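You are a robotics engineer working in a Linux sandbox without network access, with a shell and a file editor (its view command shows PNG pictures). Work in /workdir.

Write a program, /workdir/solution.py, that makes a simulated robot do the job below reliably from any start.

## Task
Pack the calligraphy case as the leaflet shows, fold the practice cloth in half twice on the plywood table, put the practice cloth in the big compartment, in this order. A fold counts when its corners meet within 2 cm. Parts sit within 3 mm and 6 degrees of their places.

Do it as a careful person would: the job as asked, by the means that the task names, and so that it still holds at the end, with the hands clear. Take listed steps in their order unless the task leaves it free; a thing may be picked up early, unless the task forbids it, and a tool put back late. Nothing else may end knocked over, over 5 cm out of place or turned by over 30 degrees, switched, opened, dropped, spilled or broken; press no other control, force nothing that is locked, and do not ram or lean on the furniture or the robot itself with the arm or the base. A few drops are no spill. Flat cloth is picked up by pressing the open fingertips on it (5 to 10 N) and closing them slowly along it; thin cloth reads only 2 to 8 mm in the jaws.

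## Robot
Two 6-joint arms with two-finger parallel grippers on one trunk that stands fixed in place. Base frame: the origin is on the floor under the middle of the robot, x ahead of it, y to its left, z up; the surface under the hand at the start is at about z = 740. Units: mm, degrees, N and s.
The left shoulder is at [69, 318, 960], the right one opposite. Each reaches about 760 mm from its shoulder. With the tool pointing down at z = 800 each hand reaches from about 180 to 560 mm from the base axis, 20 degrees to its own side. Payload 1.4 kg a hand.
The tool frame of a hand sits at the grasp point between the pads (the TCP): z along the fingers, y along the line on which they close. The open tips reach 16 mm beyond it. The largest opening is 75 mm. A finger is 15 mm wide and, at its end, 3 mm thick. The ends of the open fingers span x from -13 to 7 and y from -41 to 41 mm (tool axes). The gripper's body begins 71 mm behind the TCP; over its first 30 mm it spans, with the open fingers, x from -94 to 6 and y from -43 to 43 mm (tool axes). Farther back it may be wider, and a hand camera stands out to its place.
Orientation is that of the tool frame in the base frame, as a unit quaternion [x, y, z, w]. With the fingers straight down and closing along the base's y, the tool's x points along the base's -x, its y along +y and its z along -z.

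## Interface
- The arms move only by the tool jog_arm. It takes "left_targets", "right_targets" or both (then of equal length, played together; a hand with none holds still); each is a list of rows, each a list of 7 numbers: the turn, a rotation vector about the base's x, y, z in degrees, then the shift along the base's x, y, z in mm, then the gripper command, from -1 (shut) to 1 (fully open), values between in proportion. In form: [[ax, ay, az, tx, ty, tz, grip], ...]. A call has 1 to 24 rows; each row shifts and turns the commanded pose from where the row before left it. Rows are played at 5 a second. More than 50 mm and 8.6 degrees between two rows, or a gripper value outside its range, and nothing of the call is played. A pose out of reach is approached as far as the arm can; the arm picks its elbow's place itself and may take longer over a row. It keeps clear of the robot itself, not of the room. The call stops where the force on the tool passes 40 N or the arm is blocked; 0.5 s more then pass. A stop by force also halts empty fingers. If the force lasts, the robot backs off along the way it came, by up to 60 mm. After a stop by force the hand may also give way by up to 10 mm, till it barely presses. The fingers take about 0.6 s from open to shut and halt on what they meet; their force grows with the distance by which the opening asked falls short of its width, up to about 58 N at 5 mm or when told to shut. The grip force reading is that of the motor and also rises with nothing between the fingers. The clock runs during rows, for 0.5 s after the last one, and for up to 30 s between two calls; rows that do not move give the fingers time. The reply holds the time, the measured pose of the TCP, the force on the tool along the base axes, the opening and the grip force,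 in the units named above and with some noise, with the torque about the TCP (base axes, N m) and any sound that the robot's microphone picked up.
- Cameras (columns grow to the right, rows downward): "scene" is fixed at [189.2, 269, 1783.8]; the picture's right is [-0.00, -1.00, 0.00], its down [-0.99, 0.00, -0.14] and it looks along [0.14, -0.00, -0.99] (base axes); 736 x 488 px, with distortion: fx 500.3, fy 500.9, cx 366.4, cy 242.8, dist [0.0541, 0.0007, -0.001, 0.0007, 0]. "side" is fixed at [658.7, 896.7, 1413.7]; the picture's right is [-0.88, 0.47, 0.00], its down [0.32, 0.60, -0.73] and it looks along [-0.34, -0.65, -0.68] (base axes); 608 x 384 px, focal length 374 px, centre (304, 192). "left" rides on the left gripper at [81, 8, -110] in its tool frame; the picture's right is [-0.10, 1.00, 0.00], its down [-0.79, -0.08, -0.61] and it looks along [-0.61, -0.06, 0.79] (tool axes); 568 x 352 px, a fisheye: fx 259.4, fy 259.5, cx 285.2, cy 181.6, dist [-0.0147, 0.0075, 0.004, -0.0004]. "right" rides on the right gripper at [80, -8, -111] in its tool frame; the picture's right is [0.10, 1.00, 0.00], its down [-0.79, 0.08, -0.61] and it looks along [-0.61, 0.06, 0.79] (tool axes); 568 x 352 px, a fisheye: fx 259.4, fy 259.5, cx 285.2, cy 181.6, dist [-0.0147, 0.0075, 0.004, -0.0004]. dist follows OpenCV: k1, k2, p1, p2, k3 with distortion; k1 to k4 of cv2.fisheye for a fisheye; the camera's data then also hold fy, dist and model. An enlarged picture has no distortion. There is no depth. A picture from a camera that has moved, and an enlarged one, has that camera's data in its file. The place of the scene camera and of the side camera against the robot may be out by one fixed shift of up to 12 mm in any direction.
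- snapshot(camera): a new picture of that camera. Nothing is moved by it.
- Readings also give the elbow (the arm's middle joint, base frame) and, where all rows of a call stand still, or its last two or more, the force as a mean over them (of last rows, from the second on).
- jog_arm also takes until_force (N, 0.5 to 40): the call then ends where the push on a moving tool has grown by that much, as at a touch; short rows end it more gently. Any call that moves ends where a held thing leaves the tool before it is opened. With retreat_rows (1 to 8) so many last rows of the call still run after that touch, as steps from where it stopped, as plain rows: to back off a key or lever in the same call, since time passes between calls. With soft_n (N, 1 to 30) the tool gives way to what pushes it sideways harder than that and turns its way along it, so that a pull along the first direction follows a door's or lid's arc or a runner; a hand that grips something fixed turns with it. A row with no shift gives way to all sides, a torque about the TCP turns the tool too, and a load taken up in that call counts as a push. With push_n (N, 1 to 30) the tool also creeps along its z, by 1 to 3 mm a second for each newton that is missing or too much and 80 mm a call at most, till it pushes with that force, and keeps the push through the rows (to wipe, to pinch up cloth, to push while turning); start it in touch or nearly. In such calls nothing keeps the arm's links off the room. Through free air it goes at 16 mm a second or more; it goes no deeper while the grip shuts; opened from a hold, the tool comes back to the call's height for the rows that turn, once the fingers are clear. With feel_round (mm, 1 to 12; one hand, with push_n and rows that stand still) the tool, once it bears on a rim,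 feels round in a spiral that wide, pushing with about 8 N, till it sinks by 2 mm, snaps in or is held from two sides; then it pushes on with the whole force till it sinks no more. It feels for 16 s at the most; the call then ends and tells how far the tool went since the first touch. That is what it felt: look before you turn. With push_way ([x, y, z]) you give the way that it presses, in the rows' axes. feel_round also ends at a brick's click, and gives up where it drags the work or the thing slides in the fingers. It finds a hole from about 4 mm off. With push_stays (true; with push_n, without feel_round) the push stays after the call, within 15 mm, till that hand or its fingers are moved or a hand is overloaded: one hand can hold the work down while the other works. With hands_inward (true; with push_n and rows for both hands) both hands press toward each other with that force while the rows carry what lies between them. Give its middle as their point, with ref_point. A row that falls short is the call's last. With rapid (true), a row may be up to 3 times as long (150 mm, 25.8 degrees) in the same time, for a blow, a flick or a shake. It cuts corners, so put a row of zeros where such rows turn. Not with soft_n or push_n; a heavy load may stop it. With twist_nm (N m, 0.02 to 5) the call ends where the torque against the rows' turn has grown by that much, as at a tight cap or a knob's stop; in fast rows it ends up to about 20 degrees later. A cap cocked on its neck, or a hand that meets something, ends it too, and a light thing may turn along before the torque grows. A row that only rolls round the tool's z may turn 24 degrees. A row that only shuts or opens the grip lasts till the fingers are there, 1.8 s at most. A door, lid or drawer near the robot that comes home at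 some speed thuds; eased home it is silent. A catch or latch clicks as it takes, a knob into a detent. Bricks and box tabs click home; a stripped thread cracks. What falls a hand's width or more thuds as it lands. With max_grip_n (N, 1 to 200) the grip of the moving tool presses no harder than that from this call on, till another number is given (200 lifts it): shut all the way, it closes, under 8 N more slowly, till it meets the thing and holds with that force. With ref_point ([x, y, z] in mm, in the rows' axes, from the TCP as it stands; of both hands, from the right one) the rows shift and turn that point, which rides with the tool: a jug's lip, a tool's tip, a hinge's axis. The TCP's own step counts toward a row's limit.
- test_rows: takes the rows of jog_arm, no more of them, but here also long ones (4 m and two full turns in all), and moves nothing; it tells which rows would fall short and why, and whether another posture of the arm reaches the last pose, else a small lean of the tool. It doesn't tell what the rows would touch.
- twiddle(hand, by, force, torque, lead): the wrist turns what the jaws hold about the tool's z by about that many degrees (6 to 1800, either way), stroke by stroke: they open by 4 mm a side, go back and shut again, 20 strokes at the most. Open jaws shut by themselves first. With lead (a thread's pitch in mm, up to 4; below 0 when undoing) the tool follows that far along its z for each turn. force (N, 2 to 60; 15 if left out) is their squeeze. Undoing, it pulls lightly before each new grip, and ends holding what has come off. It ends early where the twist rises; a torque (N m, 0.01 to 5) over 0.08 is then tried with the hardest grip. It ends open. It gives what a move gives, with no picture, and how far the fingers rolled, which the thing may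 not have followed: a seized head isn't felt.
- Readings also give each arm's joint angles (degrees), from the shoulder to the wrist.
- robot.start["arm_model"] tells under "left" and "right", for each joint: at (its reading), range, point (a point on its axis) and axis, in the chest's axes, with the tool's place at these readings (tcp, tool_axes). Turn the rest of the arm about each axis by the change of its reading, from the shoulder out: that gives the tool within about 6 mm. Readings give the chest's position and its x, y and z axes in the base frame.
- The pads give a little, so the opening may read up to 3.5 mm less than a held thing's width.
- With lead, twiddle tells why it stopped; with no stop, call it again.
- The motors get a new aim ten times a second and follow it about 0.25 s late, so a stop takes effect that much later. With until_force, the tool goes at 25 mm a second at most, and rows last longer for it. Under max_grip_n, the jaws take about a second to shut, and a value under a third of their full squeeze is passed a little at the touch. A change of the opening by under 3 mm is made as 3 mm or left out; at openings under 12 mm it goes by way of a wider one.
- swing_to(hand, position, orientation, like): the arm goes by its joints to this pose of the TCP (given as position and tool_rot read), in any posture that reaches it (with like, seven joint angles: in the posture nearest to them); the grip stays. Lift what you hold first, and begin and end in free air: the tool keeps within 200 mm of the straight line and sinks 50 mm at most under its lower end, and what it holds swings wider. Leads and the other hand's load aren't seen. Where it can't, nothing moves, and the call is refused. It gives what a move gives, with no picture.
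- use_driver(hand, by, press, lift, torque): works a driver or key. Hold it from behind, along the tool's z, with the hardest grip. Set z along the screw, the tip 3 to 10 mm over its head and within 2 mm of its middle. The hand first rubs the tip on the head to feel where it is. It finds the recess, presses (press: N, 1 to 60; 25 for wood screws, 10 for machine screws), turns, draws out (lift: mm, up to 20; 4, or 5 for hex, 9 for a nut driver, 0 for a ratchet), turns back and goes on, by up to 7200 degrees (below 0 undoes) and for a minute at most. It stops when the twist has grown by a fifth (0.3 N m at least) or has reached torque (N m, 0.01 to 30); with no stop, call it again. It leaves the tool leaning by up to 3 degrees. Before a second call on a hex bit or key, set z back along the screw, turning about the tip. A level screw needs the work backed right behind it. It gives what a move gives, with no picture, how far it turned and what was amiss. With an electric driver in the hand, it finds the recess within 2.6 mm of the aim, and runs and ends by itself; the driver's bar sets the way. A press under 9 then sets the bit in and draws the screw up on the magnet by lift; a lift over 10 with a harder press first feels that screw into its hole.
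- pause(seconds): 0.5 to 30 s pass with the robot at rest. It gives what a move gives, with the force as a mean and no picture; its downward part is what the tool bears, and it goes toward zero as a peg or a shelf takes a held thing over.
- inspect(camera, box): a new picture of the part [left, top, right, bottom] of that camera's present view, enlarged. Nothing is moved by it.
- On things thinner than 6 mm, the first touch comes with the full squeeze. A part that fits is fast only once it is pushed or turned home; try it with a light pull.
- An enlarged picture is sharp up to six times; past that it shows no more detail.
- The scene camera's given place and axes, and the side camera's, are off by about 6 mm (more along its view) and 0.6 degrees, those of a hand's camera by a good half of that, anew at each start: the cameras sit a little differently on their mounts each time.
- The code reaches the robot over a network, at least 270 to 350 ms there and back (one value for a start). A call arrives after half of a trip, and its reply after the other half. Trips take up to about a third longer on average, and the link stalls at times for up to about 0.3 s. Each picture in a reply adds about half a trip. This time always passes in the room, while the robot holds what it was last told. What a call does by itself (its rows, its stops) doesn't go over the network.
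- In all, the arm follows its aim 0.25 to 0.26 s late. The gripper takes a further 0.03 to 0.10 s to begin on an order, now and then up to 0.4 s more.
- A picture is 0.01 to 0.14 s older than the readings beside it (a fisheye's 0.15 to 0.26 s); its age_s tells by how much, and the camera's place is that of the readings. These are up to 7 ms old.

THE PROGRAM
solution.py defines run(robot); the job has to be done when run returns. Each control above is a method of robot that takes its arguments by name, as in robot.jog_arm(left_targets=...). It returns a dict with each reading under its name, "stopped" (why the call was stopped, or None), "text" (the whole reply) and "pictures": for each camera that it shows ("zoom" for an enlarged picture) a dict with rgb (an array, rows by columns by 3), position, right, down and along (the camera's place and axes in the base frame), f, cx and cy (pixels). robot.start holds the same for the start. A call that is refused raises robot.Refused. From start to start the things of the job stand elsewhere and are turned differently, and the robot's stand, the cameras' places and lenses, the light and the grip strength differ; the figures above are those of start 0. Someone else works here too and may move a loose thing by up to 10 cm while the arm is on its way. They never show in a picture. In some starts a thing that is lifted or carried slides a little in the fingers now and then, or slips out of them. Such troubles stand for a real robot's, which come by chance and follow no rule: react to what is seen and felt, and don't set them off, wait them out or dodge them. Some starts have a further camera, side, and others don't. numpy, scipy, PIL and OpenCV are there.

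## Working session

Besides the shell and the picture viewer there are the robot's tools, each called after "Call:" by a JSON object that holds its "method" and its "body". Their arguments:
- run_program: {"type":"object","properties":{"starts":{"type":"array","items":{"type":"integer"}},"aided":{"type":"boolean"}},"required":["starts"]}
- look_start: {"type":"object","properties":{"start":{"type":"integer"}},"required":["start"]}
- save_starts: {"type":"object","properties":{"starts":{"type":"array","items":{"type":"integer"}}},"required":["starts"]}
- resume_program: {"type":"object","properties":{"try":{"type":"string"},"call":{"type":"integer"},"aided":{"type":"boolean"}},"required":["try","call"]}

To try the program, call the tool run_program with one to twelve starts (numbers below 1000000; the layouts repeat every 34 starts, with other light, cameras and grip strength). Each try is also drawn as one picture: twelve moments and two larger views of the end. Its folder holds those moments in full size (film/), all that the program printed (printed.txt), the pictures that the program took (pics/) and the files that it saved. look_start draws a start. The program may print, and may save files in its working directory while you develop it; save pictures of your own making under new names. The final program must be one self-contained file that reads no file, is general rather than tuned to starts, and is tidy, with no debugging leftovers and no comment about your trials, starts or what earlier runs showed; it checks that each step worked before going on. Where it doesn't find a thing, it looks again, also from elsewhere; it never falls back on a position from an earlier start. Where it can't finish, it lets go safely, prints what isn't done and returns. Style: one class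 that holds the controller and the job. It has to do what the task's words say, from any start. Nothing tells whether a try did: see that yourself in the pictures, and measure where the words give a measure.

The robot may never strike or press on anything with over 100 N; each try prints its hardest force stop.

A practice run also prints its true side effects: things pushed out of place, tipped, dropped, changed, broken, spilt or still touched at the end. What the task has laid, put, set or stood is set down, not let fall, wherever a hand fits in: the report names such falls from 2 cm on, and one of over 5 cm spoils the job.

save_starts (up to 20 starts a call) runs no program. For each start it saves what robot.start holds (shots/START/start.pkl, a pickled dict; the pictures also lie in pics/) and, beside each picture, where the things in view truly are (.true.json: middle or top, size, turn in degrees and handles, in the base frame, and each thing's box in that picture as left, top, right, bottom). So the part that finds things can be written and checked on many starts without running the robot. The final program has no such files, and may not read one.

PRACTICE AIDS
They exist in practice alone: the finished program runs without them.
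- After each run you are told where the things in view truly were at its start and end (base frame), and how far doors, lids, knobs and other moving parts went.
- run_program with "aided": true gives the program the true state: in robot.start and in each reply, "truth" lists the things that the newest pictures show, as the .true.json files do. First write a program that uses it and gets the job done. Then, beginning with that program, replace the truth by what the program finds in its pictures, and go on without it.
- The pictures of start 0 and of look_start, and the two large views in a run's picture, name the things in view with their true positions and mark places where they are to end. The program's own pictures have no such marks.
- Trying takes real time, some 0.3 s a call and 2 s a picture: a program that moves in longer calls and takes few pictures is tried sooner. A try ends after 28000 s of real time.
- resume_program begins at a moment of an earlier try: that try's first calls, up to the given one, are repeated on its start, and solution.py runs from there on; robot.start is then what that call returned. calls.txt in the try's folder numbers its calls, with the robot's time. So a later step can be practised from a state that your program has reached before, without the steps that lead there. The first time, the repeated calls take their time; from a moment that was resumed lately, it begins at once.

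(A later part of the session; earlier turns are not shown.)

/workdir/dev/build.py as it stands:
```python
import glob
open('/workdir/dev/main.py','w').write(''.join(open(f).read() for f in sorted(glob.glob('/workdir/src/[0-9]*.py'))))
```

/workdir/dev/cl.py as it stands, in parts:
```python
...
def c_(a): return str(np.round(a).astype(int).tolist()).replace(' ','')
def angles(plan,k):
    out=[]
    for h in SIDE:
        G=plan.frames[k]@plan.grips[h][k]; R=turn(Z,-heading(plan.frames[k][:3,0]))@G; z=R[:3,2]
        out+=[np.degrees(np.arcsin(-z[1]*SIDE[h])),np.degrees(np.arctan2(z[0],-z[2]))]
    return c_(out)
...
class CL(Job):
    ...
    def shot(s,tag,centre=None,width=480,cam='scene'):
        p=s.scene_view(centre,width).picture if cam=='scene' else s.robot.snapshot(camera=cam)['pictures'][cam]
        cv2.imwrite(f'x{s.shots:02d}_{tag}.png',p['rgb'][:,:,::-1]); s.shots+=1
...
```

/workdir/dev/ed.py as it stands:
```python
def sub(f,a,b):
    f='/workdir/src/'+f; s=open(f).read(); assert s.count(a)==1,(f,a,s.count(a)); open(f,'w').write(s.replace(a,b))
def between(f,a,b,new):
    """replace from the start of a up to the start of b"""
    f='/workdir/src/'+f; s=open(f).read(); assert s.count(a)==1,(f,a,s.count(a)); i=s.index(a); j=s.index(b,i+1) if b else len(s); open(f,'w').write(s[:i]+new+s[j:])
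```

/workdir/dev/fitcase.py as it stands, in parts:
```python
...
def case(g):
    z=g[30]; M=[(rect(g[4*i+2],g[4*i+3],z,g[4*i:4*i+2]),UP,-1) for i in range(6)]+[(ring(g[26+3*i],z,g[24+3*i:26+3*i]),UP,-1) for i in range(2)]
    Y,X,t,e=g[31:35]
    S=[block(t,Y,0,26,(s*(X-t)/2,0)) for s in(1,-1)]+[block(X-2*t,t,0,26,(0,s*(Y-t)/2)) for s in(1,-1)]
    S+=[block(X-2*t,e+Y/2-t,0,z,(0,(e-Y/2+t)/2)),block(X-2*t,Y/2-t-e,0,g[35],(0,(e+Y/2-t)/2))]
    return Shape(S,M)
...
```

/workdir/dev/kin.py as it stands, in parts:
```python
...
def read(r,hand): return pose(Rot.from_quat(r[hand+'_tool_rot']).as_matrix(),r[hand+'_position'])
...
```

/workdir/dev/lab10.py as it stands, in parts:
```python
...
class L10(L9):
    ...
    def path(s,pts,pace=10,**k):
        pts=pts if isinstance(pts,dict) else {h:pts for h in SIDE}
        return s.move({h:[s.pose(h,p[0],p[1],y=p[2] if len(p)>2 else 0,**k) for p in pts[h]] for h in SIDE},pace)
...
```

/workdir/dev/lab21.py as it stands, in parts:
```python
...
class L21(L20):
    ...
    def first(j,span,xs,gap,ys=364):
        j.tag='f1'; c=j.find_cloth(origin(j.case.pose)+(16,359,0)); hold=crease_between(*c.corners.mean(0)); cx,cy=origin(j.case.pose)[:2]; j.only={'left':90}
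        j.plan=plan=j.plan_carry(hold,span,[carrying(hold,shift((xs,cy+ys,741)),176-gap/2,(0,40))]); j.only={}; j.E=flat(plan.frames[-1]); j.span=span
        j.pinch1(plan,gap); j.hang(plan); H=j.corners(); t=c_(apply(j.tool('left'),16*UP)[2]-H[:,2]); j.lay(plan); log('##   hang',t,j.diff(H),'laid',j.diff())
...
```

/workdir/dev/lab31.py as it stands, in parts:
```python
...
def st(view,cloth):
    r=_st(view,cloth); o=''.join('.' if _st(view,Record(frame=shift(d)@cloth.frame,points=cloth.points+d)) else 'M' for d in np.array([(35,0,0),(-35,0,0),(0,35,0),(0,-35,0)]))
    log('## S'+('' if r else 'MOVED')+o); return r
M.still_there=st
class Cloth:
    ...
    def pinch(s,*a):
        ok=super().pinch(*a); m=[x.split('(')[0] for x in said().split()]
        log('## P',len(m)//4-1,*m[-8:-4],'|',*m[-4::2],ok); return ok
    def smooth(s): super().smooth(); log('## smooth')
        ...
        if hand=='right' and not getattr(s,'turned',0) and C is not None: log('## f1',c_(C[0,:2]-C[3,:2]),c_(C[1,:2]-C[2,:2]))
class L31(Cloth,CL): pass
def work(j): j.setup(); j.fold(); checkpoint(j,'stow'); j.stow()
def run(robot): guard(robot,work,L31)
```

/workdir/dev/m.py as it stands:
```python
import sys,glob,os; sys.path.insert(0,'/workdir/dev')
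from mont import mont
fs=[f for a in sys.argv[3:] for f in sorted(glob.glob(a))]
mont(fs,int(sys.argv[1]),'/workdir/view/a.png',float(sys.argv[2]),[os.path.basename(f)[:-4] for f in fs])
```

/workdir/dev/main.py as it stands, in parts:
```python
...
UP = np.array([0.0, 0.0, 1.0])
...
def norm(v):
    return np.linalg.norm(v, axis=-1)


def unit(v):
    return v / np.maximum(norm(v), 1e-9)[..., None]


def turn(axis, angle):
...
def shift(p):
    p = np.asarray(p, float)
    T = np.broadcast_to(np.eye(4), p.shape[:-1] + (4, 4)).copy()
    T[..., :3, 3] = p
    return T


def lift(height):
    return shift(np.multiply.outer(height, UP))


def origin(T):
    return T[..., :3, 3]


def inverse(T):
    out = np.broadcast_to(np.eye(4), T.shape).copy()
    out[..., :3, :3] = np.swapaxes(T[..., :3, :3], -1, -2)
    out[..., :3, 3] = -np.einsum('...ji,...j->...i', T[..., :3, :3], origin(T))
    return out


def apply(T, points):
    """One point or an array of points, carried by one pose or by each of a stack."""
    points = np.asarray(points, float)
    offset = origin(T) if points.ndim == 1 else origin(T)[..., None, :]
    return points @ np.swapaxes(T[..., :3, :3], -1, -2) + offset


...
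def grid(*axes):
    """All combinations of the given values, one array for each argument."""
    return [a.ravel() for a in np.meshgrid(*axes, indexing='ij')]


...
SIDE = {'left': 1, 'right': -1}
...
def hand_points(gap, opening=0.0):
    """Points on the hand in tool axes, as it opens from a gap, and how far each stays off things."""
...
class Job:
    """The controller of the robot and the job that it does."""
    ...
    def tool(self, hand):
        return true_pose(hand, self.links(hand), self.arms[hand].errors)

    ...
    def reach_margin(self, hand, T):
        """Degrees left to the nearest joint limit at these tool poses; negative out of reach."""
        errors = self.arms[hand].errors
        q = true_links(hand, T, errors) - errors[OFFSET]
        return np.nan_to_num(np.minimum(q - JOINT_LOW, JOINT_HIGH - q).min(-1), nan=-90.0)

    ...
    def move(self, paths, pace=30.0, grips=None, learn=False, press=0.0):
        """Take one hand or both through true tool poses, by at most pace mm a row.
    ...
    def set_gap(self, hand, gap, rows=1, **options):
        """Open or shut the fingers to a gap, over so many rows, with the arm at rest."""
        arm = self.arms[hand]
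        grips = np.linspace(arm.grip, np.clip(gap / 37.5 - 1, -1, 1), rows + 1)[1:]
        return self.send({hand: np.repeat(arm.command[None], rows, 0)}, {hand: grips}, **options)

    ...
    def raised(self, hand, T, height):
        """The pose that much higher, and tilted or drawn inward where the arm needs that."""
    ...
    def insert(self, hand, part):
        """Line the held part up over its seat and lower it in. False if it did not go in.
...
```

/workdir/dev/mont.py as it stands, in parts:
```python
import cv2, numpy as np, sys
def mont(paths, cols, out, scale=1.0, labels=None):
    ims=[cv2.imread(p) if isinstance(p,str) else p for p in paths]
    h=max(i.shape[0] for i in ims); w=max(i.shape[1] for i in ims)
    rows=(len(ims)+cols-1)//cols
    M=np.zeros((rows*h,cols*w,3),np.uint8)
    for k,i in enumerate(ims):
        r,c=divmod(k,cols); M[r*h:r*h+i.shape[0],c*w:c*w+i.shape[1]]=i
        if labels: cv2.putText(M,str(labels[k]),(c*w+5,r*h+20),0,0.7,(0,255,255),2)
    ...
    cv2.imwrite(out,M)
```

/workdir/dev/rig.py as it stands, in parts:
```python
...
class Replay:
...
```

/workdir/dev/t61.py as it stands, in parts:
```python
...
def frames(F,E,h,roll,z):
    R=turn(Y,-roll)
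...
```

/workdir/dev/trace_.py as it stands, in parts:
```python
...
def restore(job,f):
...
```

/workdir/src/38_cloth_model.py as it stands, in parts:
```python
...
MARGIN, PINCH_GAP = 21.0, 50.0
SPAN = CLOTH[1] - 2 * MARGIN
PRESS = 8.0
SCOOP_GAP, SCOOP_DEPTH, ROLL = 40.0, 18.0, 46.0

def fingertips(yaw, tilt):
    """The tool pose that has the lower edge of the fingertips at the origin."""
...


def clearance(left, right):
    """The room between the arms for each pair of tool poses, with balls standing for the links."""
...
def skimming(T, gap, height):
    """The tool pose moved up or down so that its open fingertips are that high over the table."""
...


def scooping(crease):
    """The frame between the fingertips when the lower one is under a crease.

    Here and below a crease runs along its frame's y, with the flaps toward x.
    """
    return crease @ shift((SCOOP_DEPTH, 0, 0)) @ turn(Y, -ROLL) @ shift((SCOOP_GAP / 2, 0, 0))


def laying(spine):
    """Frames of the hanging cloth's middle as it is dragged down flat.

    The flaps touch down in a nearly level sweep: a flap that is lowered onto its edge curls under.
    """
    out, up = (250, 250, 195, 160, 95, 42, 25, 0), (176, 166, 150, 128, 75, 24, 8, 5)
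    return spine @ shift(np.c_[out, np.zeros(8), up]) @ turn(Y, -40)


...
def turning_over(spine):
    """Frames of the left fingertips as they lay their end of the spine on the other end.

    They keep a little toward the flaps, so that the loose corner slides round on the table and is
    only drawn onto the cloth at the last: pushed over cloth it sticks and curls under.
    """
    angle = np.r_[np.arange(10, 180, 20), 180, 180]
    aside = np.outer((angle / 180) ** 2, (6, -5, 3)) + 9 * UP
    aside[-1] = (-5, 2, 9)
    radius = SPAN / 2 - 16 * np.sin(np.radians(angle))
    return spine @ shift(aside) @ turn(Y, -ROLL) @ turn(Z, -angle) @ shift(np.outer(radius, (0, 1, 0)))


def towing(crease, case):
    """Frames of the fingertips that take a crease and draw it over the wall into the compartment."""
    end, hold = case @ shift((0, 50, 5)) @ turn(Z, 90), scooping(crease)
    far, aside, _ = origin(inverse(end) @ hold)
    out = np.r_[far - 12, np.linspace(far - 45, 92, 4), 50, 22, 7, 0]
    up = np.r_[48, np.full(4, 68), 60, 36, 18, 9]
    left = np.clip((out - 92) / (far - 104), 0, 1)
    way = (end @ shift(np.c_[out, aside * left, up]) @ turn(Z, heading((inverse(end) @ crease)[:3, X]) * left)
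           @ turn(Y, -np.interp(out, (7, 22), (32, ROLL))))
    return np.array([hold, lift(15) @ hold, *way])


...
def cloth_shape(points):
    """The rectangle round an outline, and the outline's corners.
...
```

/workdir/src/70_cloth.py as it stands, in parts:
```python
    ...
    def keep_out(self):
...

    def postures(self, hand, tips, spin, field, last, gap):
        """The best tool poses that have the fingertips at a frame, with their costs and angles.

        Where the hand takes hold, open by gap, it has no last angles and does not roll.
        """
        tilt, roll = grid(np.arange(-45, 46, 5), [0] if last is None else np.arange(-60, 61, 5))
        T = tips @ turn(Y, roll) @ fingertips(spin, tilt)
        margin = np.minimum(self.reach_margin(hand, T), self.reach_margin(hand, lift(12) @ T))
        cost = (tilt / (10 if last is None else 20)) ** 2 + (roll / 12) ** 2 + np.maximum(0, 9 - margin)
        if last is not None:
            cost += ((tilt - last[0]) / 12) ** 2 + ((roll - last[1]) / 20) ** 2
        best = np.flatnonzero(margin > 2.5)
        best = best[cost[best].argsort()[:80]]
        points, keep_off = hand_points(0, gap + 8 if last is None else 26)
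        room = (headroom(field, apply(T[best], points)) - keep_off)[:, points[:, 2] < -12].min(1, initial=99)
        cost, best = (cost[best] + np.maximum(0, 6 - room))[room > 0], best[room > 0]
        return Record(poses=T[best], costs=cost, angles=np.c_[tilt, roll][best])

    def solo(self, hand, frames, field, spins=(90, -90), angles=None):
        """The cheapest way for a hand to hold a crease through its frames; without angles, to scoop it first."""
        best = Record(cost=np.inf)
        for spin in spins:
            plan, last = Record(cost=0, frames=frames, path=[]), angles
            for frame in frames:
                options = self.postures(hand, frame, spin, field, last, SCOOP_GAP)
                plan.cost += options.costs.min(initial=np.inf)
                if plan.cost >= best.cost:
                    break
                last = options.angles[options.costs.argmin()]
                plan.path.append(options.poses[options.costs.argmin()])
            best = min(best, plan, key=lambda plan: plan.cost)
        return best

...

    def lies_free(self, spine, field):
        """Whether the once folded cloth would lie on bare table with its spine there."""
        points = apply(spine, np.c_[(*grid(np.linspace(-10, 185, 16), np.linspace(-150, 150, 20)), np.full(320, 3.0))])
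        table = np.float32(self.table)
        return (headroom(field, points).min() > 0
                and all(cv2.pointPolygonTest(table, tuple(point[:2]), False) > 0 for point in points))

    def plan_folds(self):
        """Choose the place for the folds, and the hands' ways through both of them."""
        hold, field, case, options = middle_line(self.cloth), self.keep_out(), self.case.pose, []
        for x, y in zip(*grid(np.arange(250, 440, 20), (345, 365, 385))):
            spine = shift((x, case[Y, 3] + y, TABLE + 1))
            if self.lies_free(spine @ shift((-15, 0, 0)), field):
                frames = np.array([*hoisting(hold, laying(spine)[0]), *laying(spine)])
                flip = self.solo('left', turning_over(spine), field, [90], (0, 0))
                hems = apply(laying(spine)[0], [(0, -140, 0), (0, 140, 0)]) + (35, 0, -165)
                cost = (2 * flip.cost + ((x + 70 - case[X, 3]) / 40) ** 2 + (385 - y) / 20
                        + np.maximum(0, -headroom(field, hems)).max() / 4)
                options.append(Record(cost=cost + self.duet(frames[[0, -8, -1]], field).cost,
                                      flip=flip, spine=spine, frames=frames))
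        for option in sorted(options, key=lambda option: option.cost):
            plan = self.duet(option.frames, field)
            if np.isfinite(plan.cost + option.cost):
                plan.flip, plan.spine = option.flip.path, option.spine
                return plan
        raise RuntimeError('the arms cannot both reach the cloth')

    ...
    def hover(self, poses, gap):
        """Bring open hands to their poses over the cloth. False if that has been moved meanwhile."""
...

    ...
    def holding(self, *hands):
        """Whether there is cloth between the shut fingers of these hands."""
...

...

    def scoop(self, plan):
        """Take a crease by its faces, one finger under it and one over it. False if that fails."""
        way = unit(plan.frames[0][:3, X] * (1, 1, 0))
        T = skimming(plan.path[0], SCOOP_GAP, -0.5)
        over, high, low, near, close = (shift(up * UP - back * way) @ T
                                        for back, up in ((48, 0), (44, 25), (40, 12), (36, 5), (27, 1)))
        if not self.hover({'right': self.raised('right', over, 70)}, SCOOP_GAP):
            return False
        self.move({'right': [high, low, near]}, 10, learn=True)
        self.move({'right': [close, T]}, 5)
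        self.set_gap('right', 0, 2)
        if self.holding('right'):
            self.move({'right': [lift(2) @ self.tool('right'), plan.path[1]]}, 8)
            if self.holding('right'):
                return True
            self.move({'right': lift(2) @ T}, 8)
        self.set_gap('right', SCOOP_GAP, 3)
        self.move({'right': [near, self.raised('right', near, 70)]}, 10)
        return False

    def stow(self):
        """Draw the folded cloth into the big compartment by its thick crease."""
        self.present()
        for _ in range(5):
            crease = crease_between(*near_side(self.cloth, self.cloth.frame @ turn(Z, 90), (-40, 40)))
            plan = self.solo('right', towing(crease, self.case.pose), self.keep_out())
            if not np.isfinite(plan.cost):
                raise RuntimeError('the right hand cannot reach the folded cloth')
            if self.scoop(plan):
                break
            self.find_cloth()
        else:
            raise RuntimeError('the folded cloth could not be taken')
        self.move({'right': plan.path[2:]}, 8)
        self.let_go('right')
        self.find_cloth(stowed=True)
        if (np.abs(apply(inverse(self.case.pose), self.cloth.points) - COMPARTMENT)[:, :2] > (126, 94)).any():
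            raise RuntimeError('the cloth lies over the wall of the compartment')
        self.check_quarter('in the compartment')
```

```bash
cd /workdir; cat > /tmp/e2.py <<'E'
import sys; sys.path.insert(0,'/workdir/dev')
from ed import *
f='38_cloth_model.py'
sub(f,"SCOOP_GAP, SCOOP_DEPTH, ROLL = 40.0, 18.0, 46.0","SCOOP_GAP, SCOOP_DEPTH, ROLL = 36.0, 33.0, 46.0")
between(f,"def scooping(","def laying(",'''def scooping(crease):
    """The frame of the shut fingertips that hold a crease on the table.

    Here and below a crease runs along its frame's y, with the flaps toward x.
    """
    return crease @ shift((SCOOP_DEPTH, 0, 4)) @ turn(Y, -ROLL)


''')
sub(f,"return np.array([hold, lift(15) @ hold, *way])","return np.array([hold, shift(-6 * crease[:3, X]) @ lift(22) @ hold, *way])")
sub(f,"out = np.r_[far - 12, np.linspace(far - 45, 92, 4), 50, 22, 7, 0]","out = np.r_[far - 18, np.linspace(far - 48, 92, 4), 50, 22, 7, 0]")
sub(f,"(far - 104)","(far - 110)")
sub(f,"(6, -5, 3)) + 9 * UP\n    aside[-1] = (-5, 2, 9)","(4, -5, 3)) + 9 * UP\n    aside[-1] = (-10, 3, 9)")
f='70_cloth.py'
between(f,"    def scoop(","    def stow(",'''    def scoop(self, plan):
        """Take a crease by its faces, one finger under it and one over it. False if that fails.

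        The hand goes on while it shuts, so that the upper finger comes straight down and does not
        drag the top layer along.
        """
        way, gaps = unit(plan.frames[0][:3, X] * (1, 1, 0)), np.linspace(SCOOP_GAP, 0, 10)
        slant = abs(plan.path[0][:3, Y] @ way)
        T, *shutting = (skimming(shift(-gap / 2 * slant * way) @ plan.path[0], gap, 2 - gap / 14) for gap in gaps)
        over, high, low, near, close = (shift(up * UP - back * way) @ T
                                        for back, up in ((40, 0), (36, 25), (30, 12), (26, 5), (17, 1)))
        if not self.hover({'right': self.raised('right', over, 70)}, SCOOP_GAP):
            return False
        self.move({'right': [high, low, near]}, 10, learn=True)
        self.move({'right': [close, T]}, 5)
        self.move({'right': shutting}, grips={'right': gaps / 37.5 - 1})
        self.set_gap('right', 0)
        if self.holding('right'):
            self.move({'right': [lift(2) @ self.tool('right'), plan.path[1]]}, 8)
            if self.holding('right'):
                return True
            self.move({'right': lift(2) @ T}, 8)
        self.set_gap('right', SCOOP_GAP, 3)
        self.move({'right': [near, self.raised('right', near, 70)]}, 10)
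        return False

''')
between(f,"    def postures(","        best = np.flatnonzero(margin",'''    def postures(self, hand, tips, spin, field, earlier, gap):
        """The best tool poses that have the fingertips at a frame, with their costs and angles.

        Where the hand takes hold, open by gap, it has no earlier angles and does not roll. Later it
        keeps near its first tilt, so as not to twist the cloth.
        """
        tilt, roll = grid(np.arange(-45, 46, 5), np.arange(-60, 61, 5) if earlier else [0])
        T = tips @ turn(Y, roll) @ fingertips(spin, tilt)
        margin = np.minimum(self.reach_margin(hand, T), self.reach_margin(hand, lift(12) @ T))
        cost = (tilt / (20 if earlier else 10)) ** 2 + (roll / 12) ** 2 + np.maximum(0, 9 - margin)
        if earlier:
            cost += ((tilt - earlier[0][0]) / 9) ** 2 + norm((np.c_[tilt, roll] - earlier[-1]) / 20) ** 2
''')
sub(f,"hand_points(0, gap + 8 if last is None else 26)","hand_points(0, 26 if earlier else gap + 8)")
between(f,"    def solo(","    def lies_free(",'''    def solo(self, hand, frames, field, spins=(90, -90), angles=()):
        """The cheapest way for a hand to hold a crease through its frames; without angles, to scoop it first."""
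        best = Record(cost=np.inf)
        for spin in spins:
            plan = Record(cost=0, frames=frames, path=[], angles=list(angles))
            for frame in frames:
                options = self.postures(hand, frame, spin, field, plan.angles, 12)
                plan.cost += options.costs.min(initial=np.inf)
                if plan.cost >= best.cost:
                    break
                plan.angles.append(options.angles[options.costs.argmin()])
                plan.path.append(options.poses[options.costs.argmin()])
            best = min(best, plan, key=lambda plan: plan.cost)
        return best

    def duet(self, frames, field):
        """The cheapest way for both hands to pinch a crease and hold it through its frames."""
        best = Record(cost=np.inf)
        for spins in ((90, 90), (90, -90)):
            plan = Record(cost=0, frames=frames, paths={hand: [] for hand in SIDE}, angles={hand: [] for hand in SIDE})
            for frame in frames:
                left, right = both = [self.postures(hand, frame @ shift((0, SIDE[hand] * SPAN / 2, 0)), spin, field,
                                                    plan.angles[hand], PINCH_GAP) for hand, spin in zip(SIDE, spins)]
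                room = clearance(left.poses, right.poses)
                costs = np.where(room > 8, left.costs[:, None] + right.costs + np.maximum(0, 35 - room) / 2, np.inf)
                plan.cost += costs.min(initial=np.inf)
                if plan.cost >= best.cost:
                    break
                for hand, options, k in zip(SIDE, both, np.unravel_index(costs.argmin(), costs.shape)):
                    plan.angles[hand].append(options.angles[k])
                    plan.paths[hand].append(options.poses[k])
            best = min(best, plan, key=lambda plan: plan.cost)
        return best

''')
sub(f,"field, [90], (0, 0))","field, [90], [(0, 0)])")
sub(f,"""[[0, -8, -1]], field).cost,
                                      flip=flip, spine=spine, frames=frames))""","""[[0, -8, -1]], field).cost,
                                      spine=spine, frames=frames))""")
sub(f,"""                plan.flip, plan.spine = option.flip.path, option.spine
""","""                plan.flip = self.solo('left', turning_over(option.spine), field, [90], plan.angles['left']).path
""")
E
python /tmp/e2.py && python dev/build.py; cat > dev/t125.py <<'E'
import sys; sys.path.insert(0,'/workdir/dev')
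from cl import *
import glob
for s in sys.argv[1:]:
    d=f'runs/054_start{s}'; j=Job(Replay(d)); restore(j,glob.glob(d+'/ck_*_stow.pkl')[0]); c=origin(j.case.pose)
    for p in j.parts: p.pose=None
    F=shift((c[0]+16,c[1]+363,741))@turn(Z,-1.5); u=np.linspace(-1,1,200); P=np.r_[np.c_[u*176,0*u-140],np.c_[0*u+176,u*140],np.c_[-u*176,0*u+140],np.c_[0*u-176,-u*140]]
    j.cloth=cloth_shape(np.float32(apply(F,np.c_[P,0*P[:,0]])[:,:2])); t=time.process_time(); p=j.plan_folds()
    G=inverse(turning_over(p.frames[-1]@turn(Y,40)@lift(-5)))@np.array(p.flip); z=G[:,:3,2]
    print(s,c_(c[:2]),'%.0f'%p.cost,c_(origin(p.frames[-1])[:2]),*[c_(np.array(p.angles[h])[[0,7,-3,-1]].T) for h in SIDE],'flip',c_(np.degrees(np.arcsin(-z[:,1]))[[0,5,-1]]),c_(np.degrees(np.arctan2(z[:,0],-z[:,2]))[[0,5,-1]]),end=' ')
    crease=shift((p.frames[-1][0,3]+68,c[1]+327,741))@turn(Z,90); q=j.solo('right',towing(crease,j.case.pose),j.keep_out()); print('tow %.0f'%q.cost,c_(np.array(q.angles)[[0,1,3,6,-1]].T),'%.1fs'%(time.process_time()-t))
E
python dev/t125.py 17 31 43 41 42 81 130
```

```text
17 [343,-238] 10 [330,147] [[-10,-10,-10,-10],[0,0,0,10]] [[10,10,10,10],[0,0,0,0]] flip [10,10,5] [-10,0,10] tow 0 [[0,0,0,0,0],[0,0,0,0,0]] 4.3s
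31 [454,-136] 33 [350,249] [[0,0,0,0],[0,0,0,5]] [[25,25,20,20],[0,-5,0,0]] flip [0,0,0] [-5,0,5] tow 0 [[0,0,0,0,0],[0,0,0,0,0]] 5.3s
43 [346,-281] 12 [310,104] [[-10,-10,-10,-10],[0,0,5,15]] [[10,10,10,5],[0,0,0,5]] flip [10,10,10] [-15,0,15] tow 0 [[0,0,0,0,0],[0,0,0,0,0]] 4.7s
41 [354,-90] 29 [310,295] [[0,0,0,0],[0,0,0,0]] [[20,25,20,20],[0,-10,0,10]] flip [0,0,0] [0,0,15] tow 0 [[0,0,0,0,0],[0,0,0,0,0]] 3.8s
42 [409,-185] 13 [350,180] [[-10,-10,-10,-10],[0,0,0,5]] [[10,10,10,10],[0,-5,0,0]] flip [10,10,5] [-5,0,5] tow 0 [[0,0,0,0,0],[0,0,0,0,0]] 4.5s
81 [412,-135] 18 [330,230] [[-5,-5,-5,-10],[0,0,0,5]] [[15,15,15,15],[0,-5,0,0]] flip [10,5,5] [-5,0,5] tow 0 [[0,0,0,0,0],[0,0,0,0,0]] 4.3s
130 [354,-242] 12 [330,143] [[-10,-10,-10,-10],[0,0,5,15]] [[10,10,10,10],[0,0,0,0]] flip [10,10,5] [-15,0,5] tow 0 [[0,0,0,0,0],[0,0,0,0,0]] 4.1s
```

```bash
cd /workdir; python - <<'E'
s=open('dev/lab31.py').read()
s=s.replace("class L31(Cloth,CL): pass","""class L31(Cloth,CL):
    def move(s,paths,pace=30.0,grips=None,**k):
        shut=grips and np.size(grips.get('right',0))==10
        if shut: s.shot('open',cam='right'); log('## o',s.d(-1))
        r=super().move(paths,pace,grips,**k)
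        if shut: s.shot('shut',cam='right')
        return r""")
s=s.replace("""    log('## S'+('' if r else 'MOVED')+o); return r""","""    log('S' if r else '## MOVED',o); return r""")
s=s.replace("log('## P',len(m)//4-1,*m[-8:-4],'|',*m[-4::2],ok)","log('## P',len(m)//4-1,*m[-4::2],ok)")
open('dev/lab31.py','w').write(s)
E
python -c "import sys; sys.path.insert(0,'dev'); import lab31"; python dev/m.py 3 0.55 'runs/054_start130/x*cloth*' 'runs/054_start41/x*cloth*'
```

```text
(no output)
```

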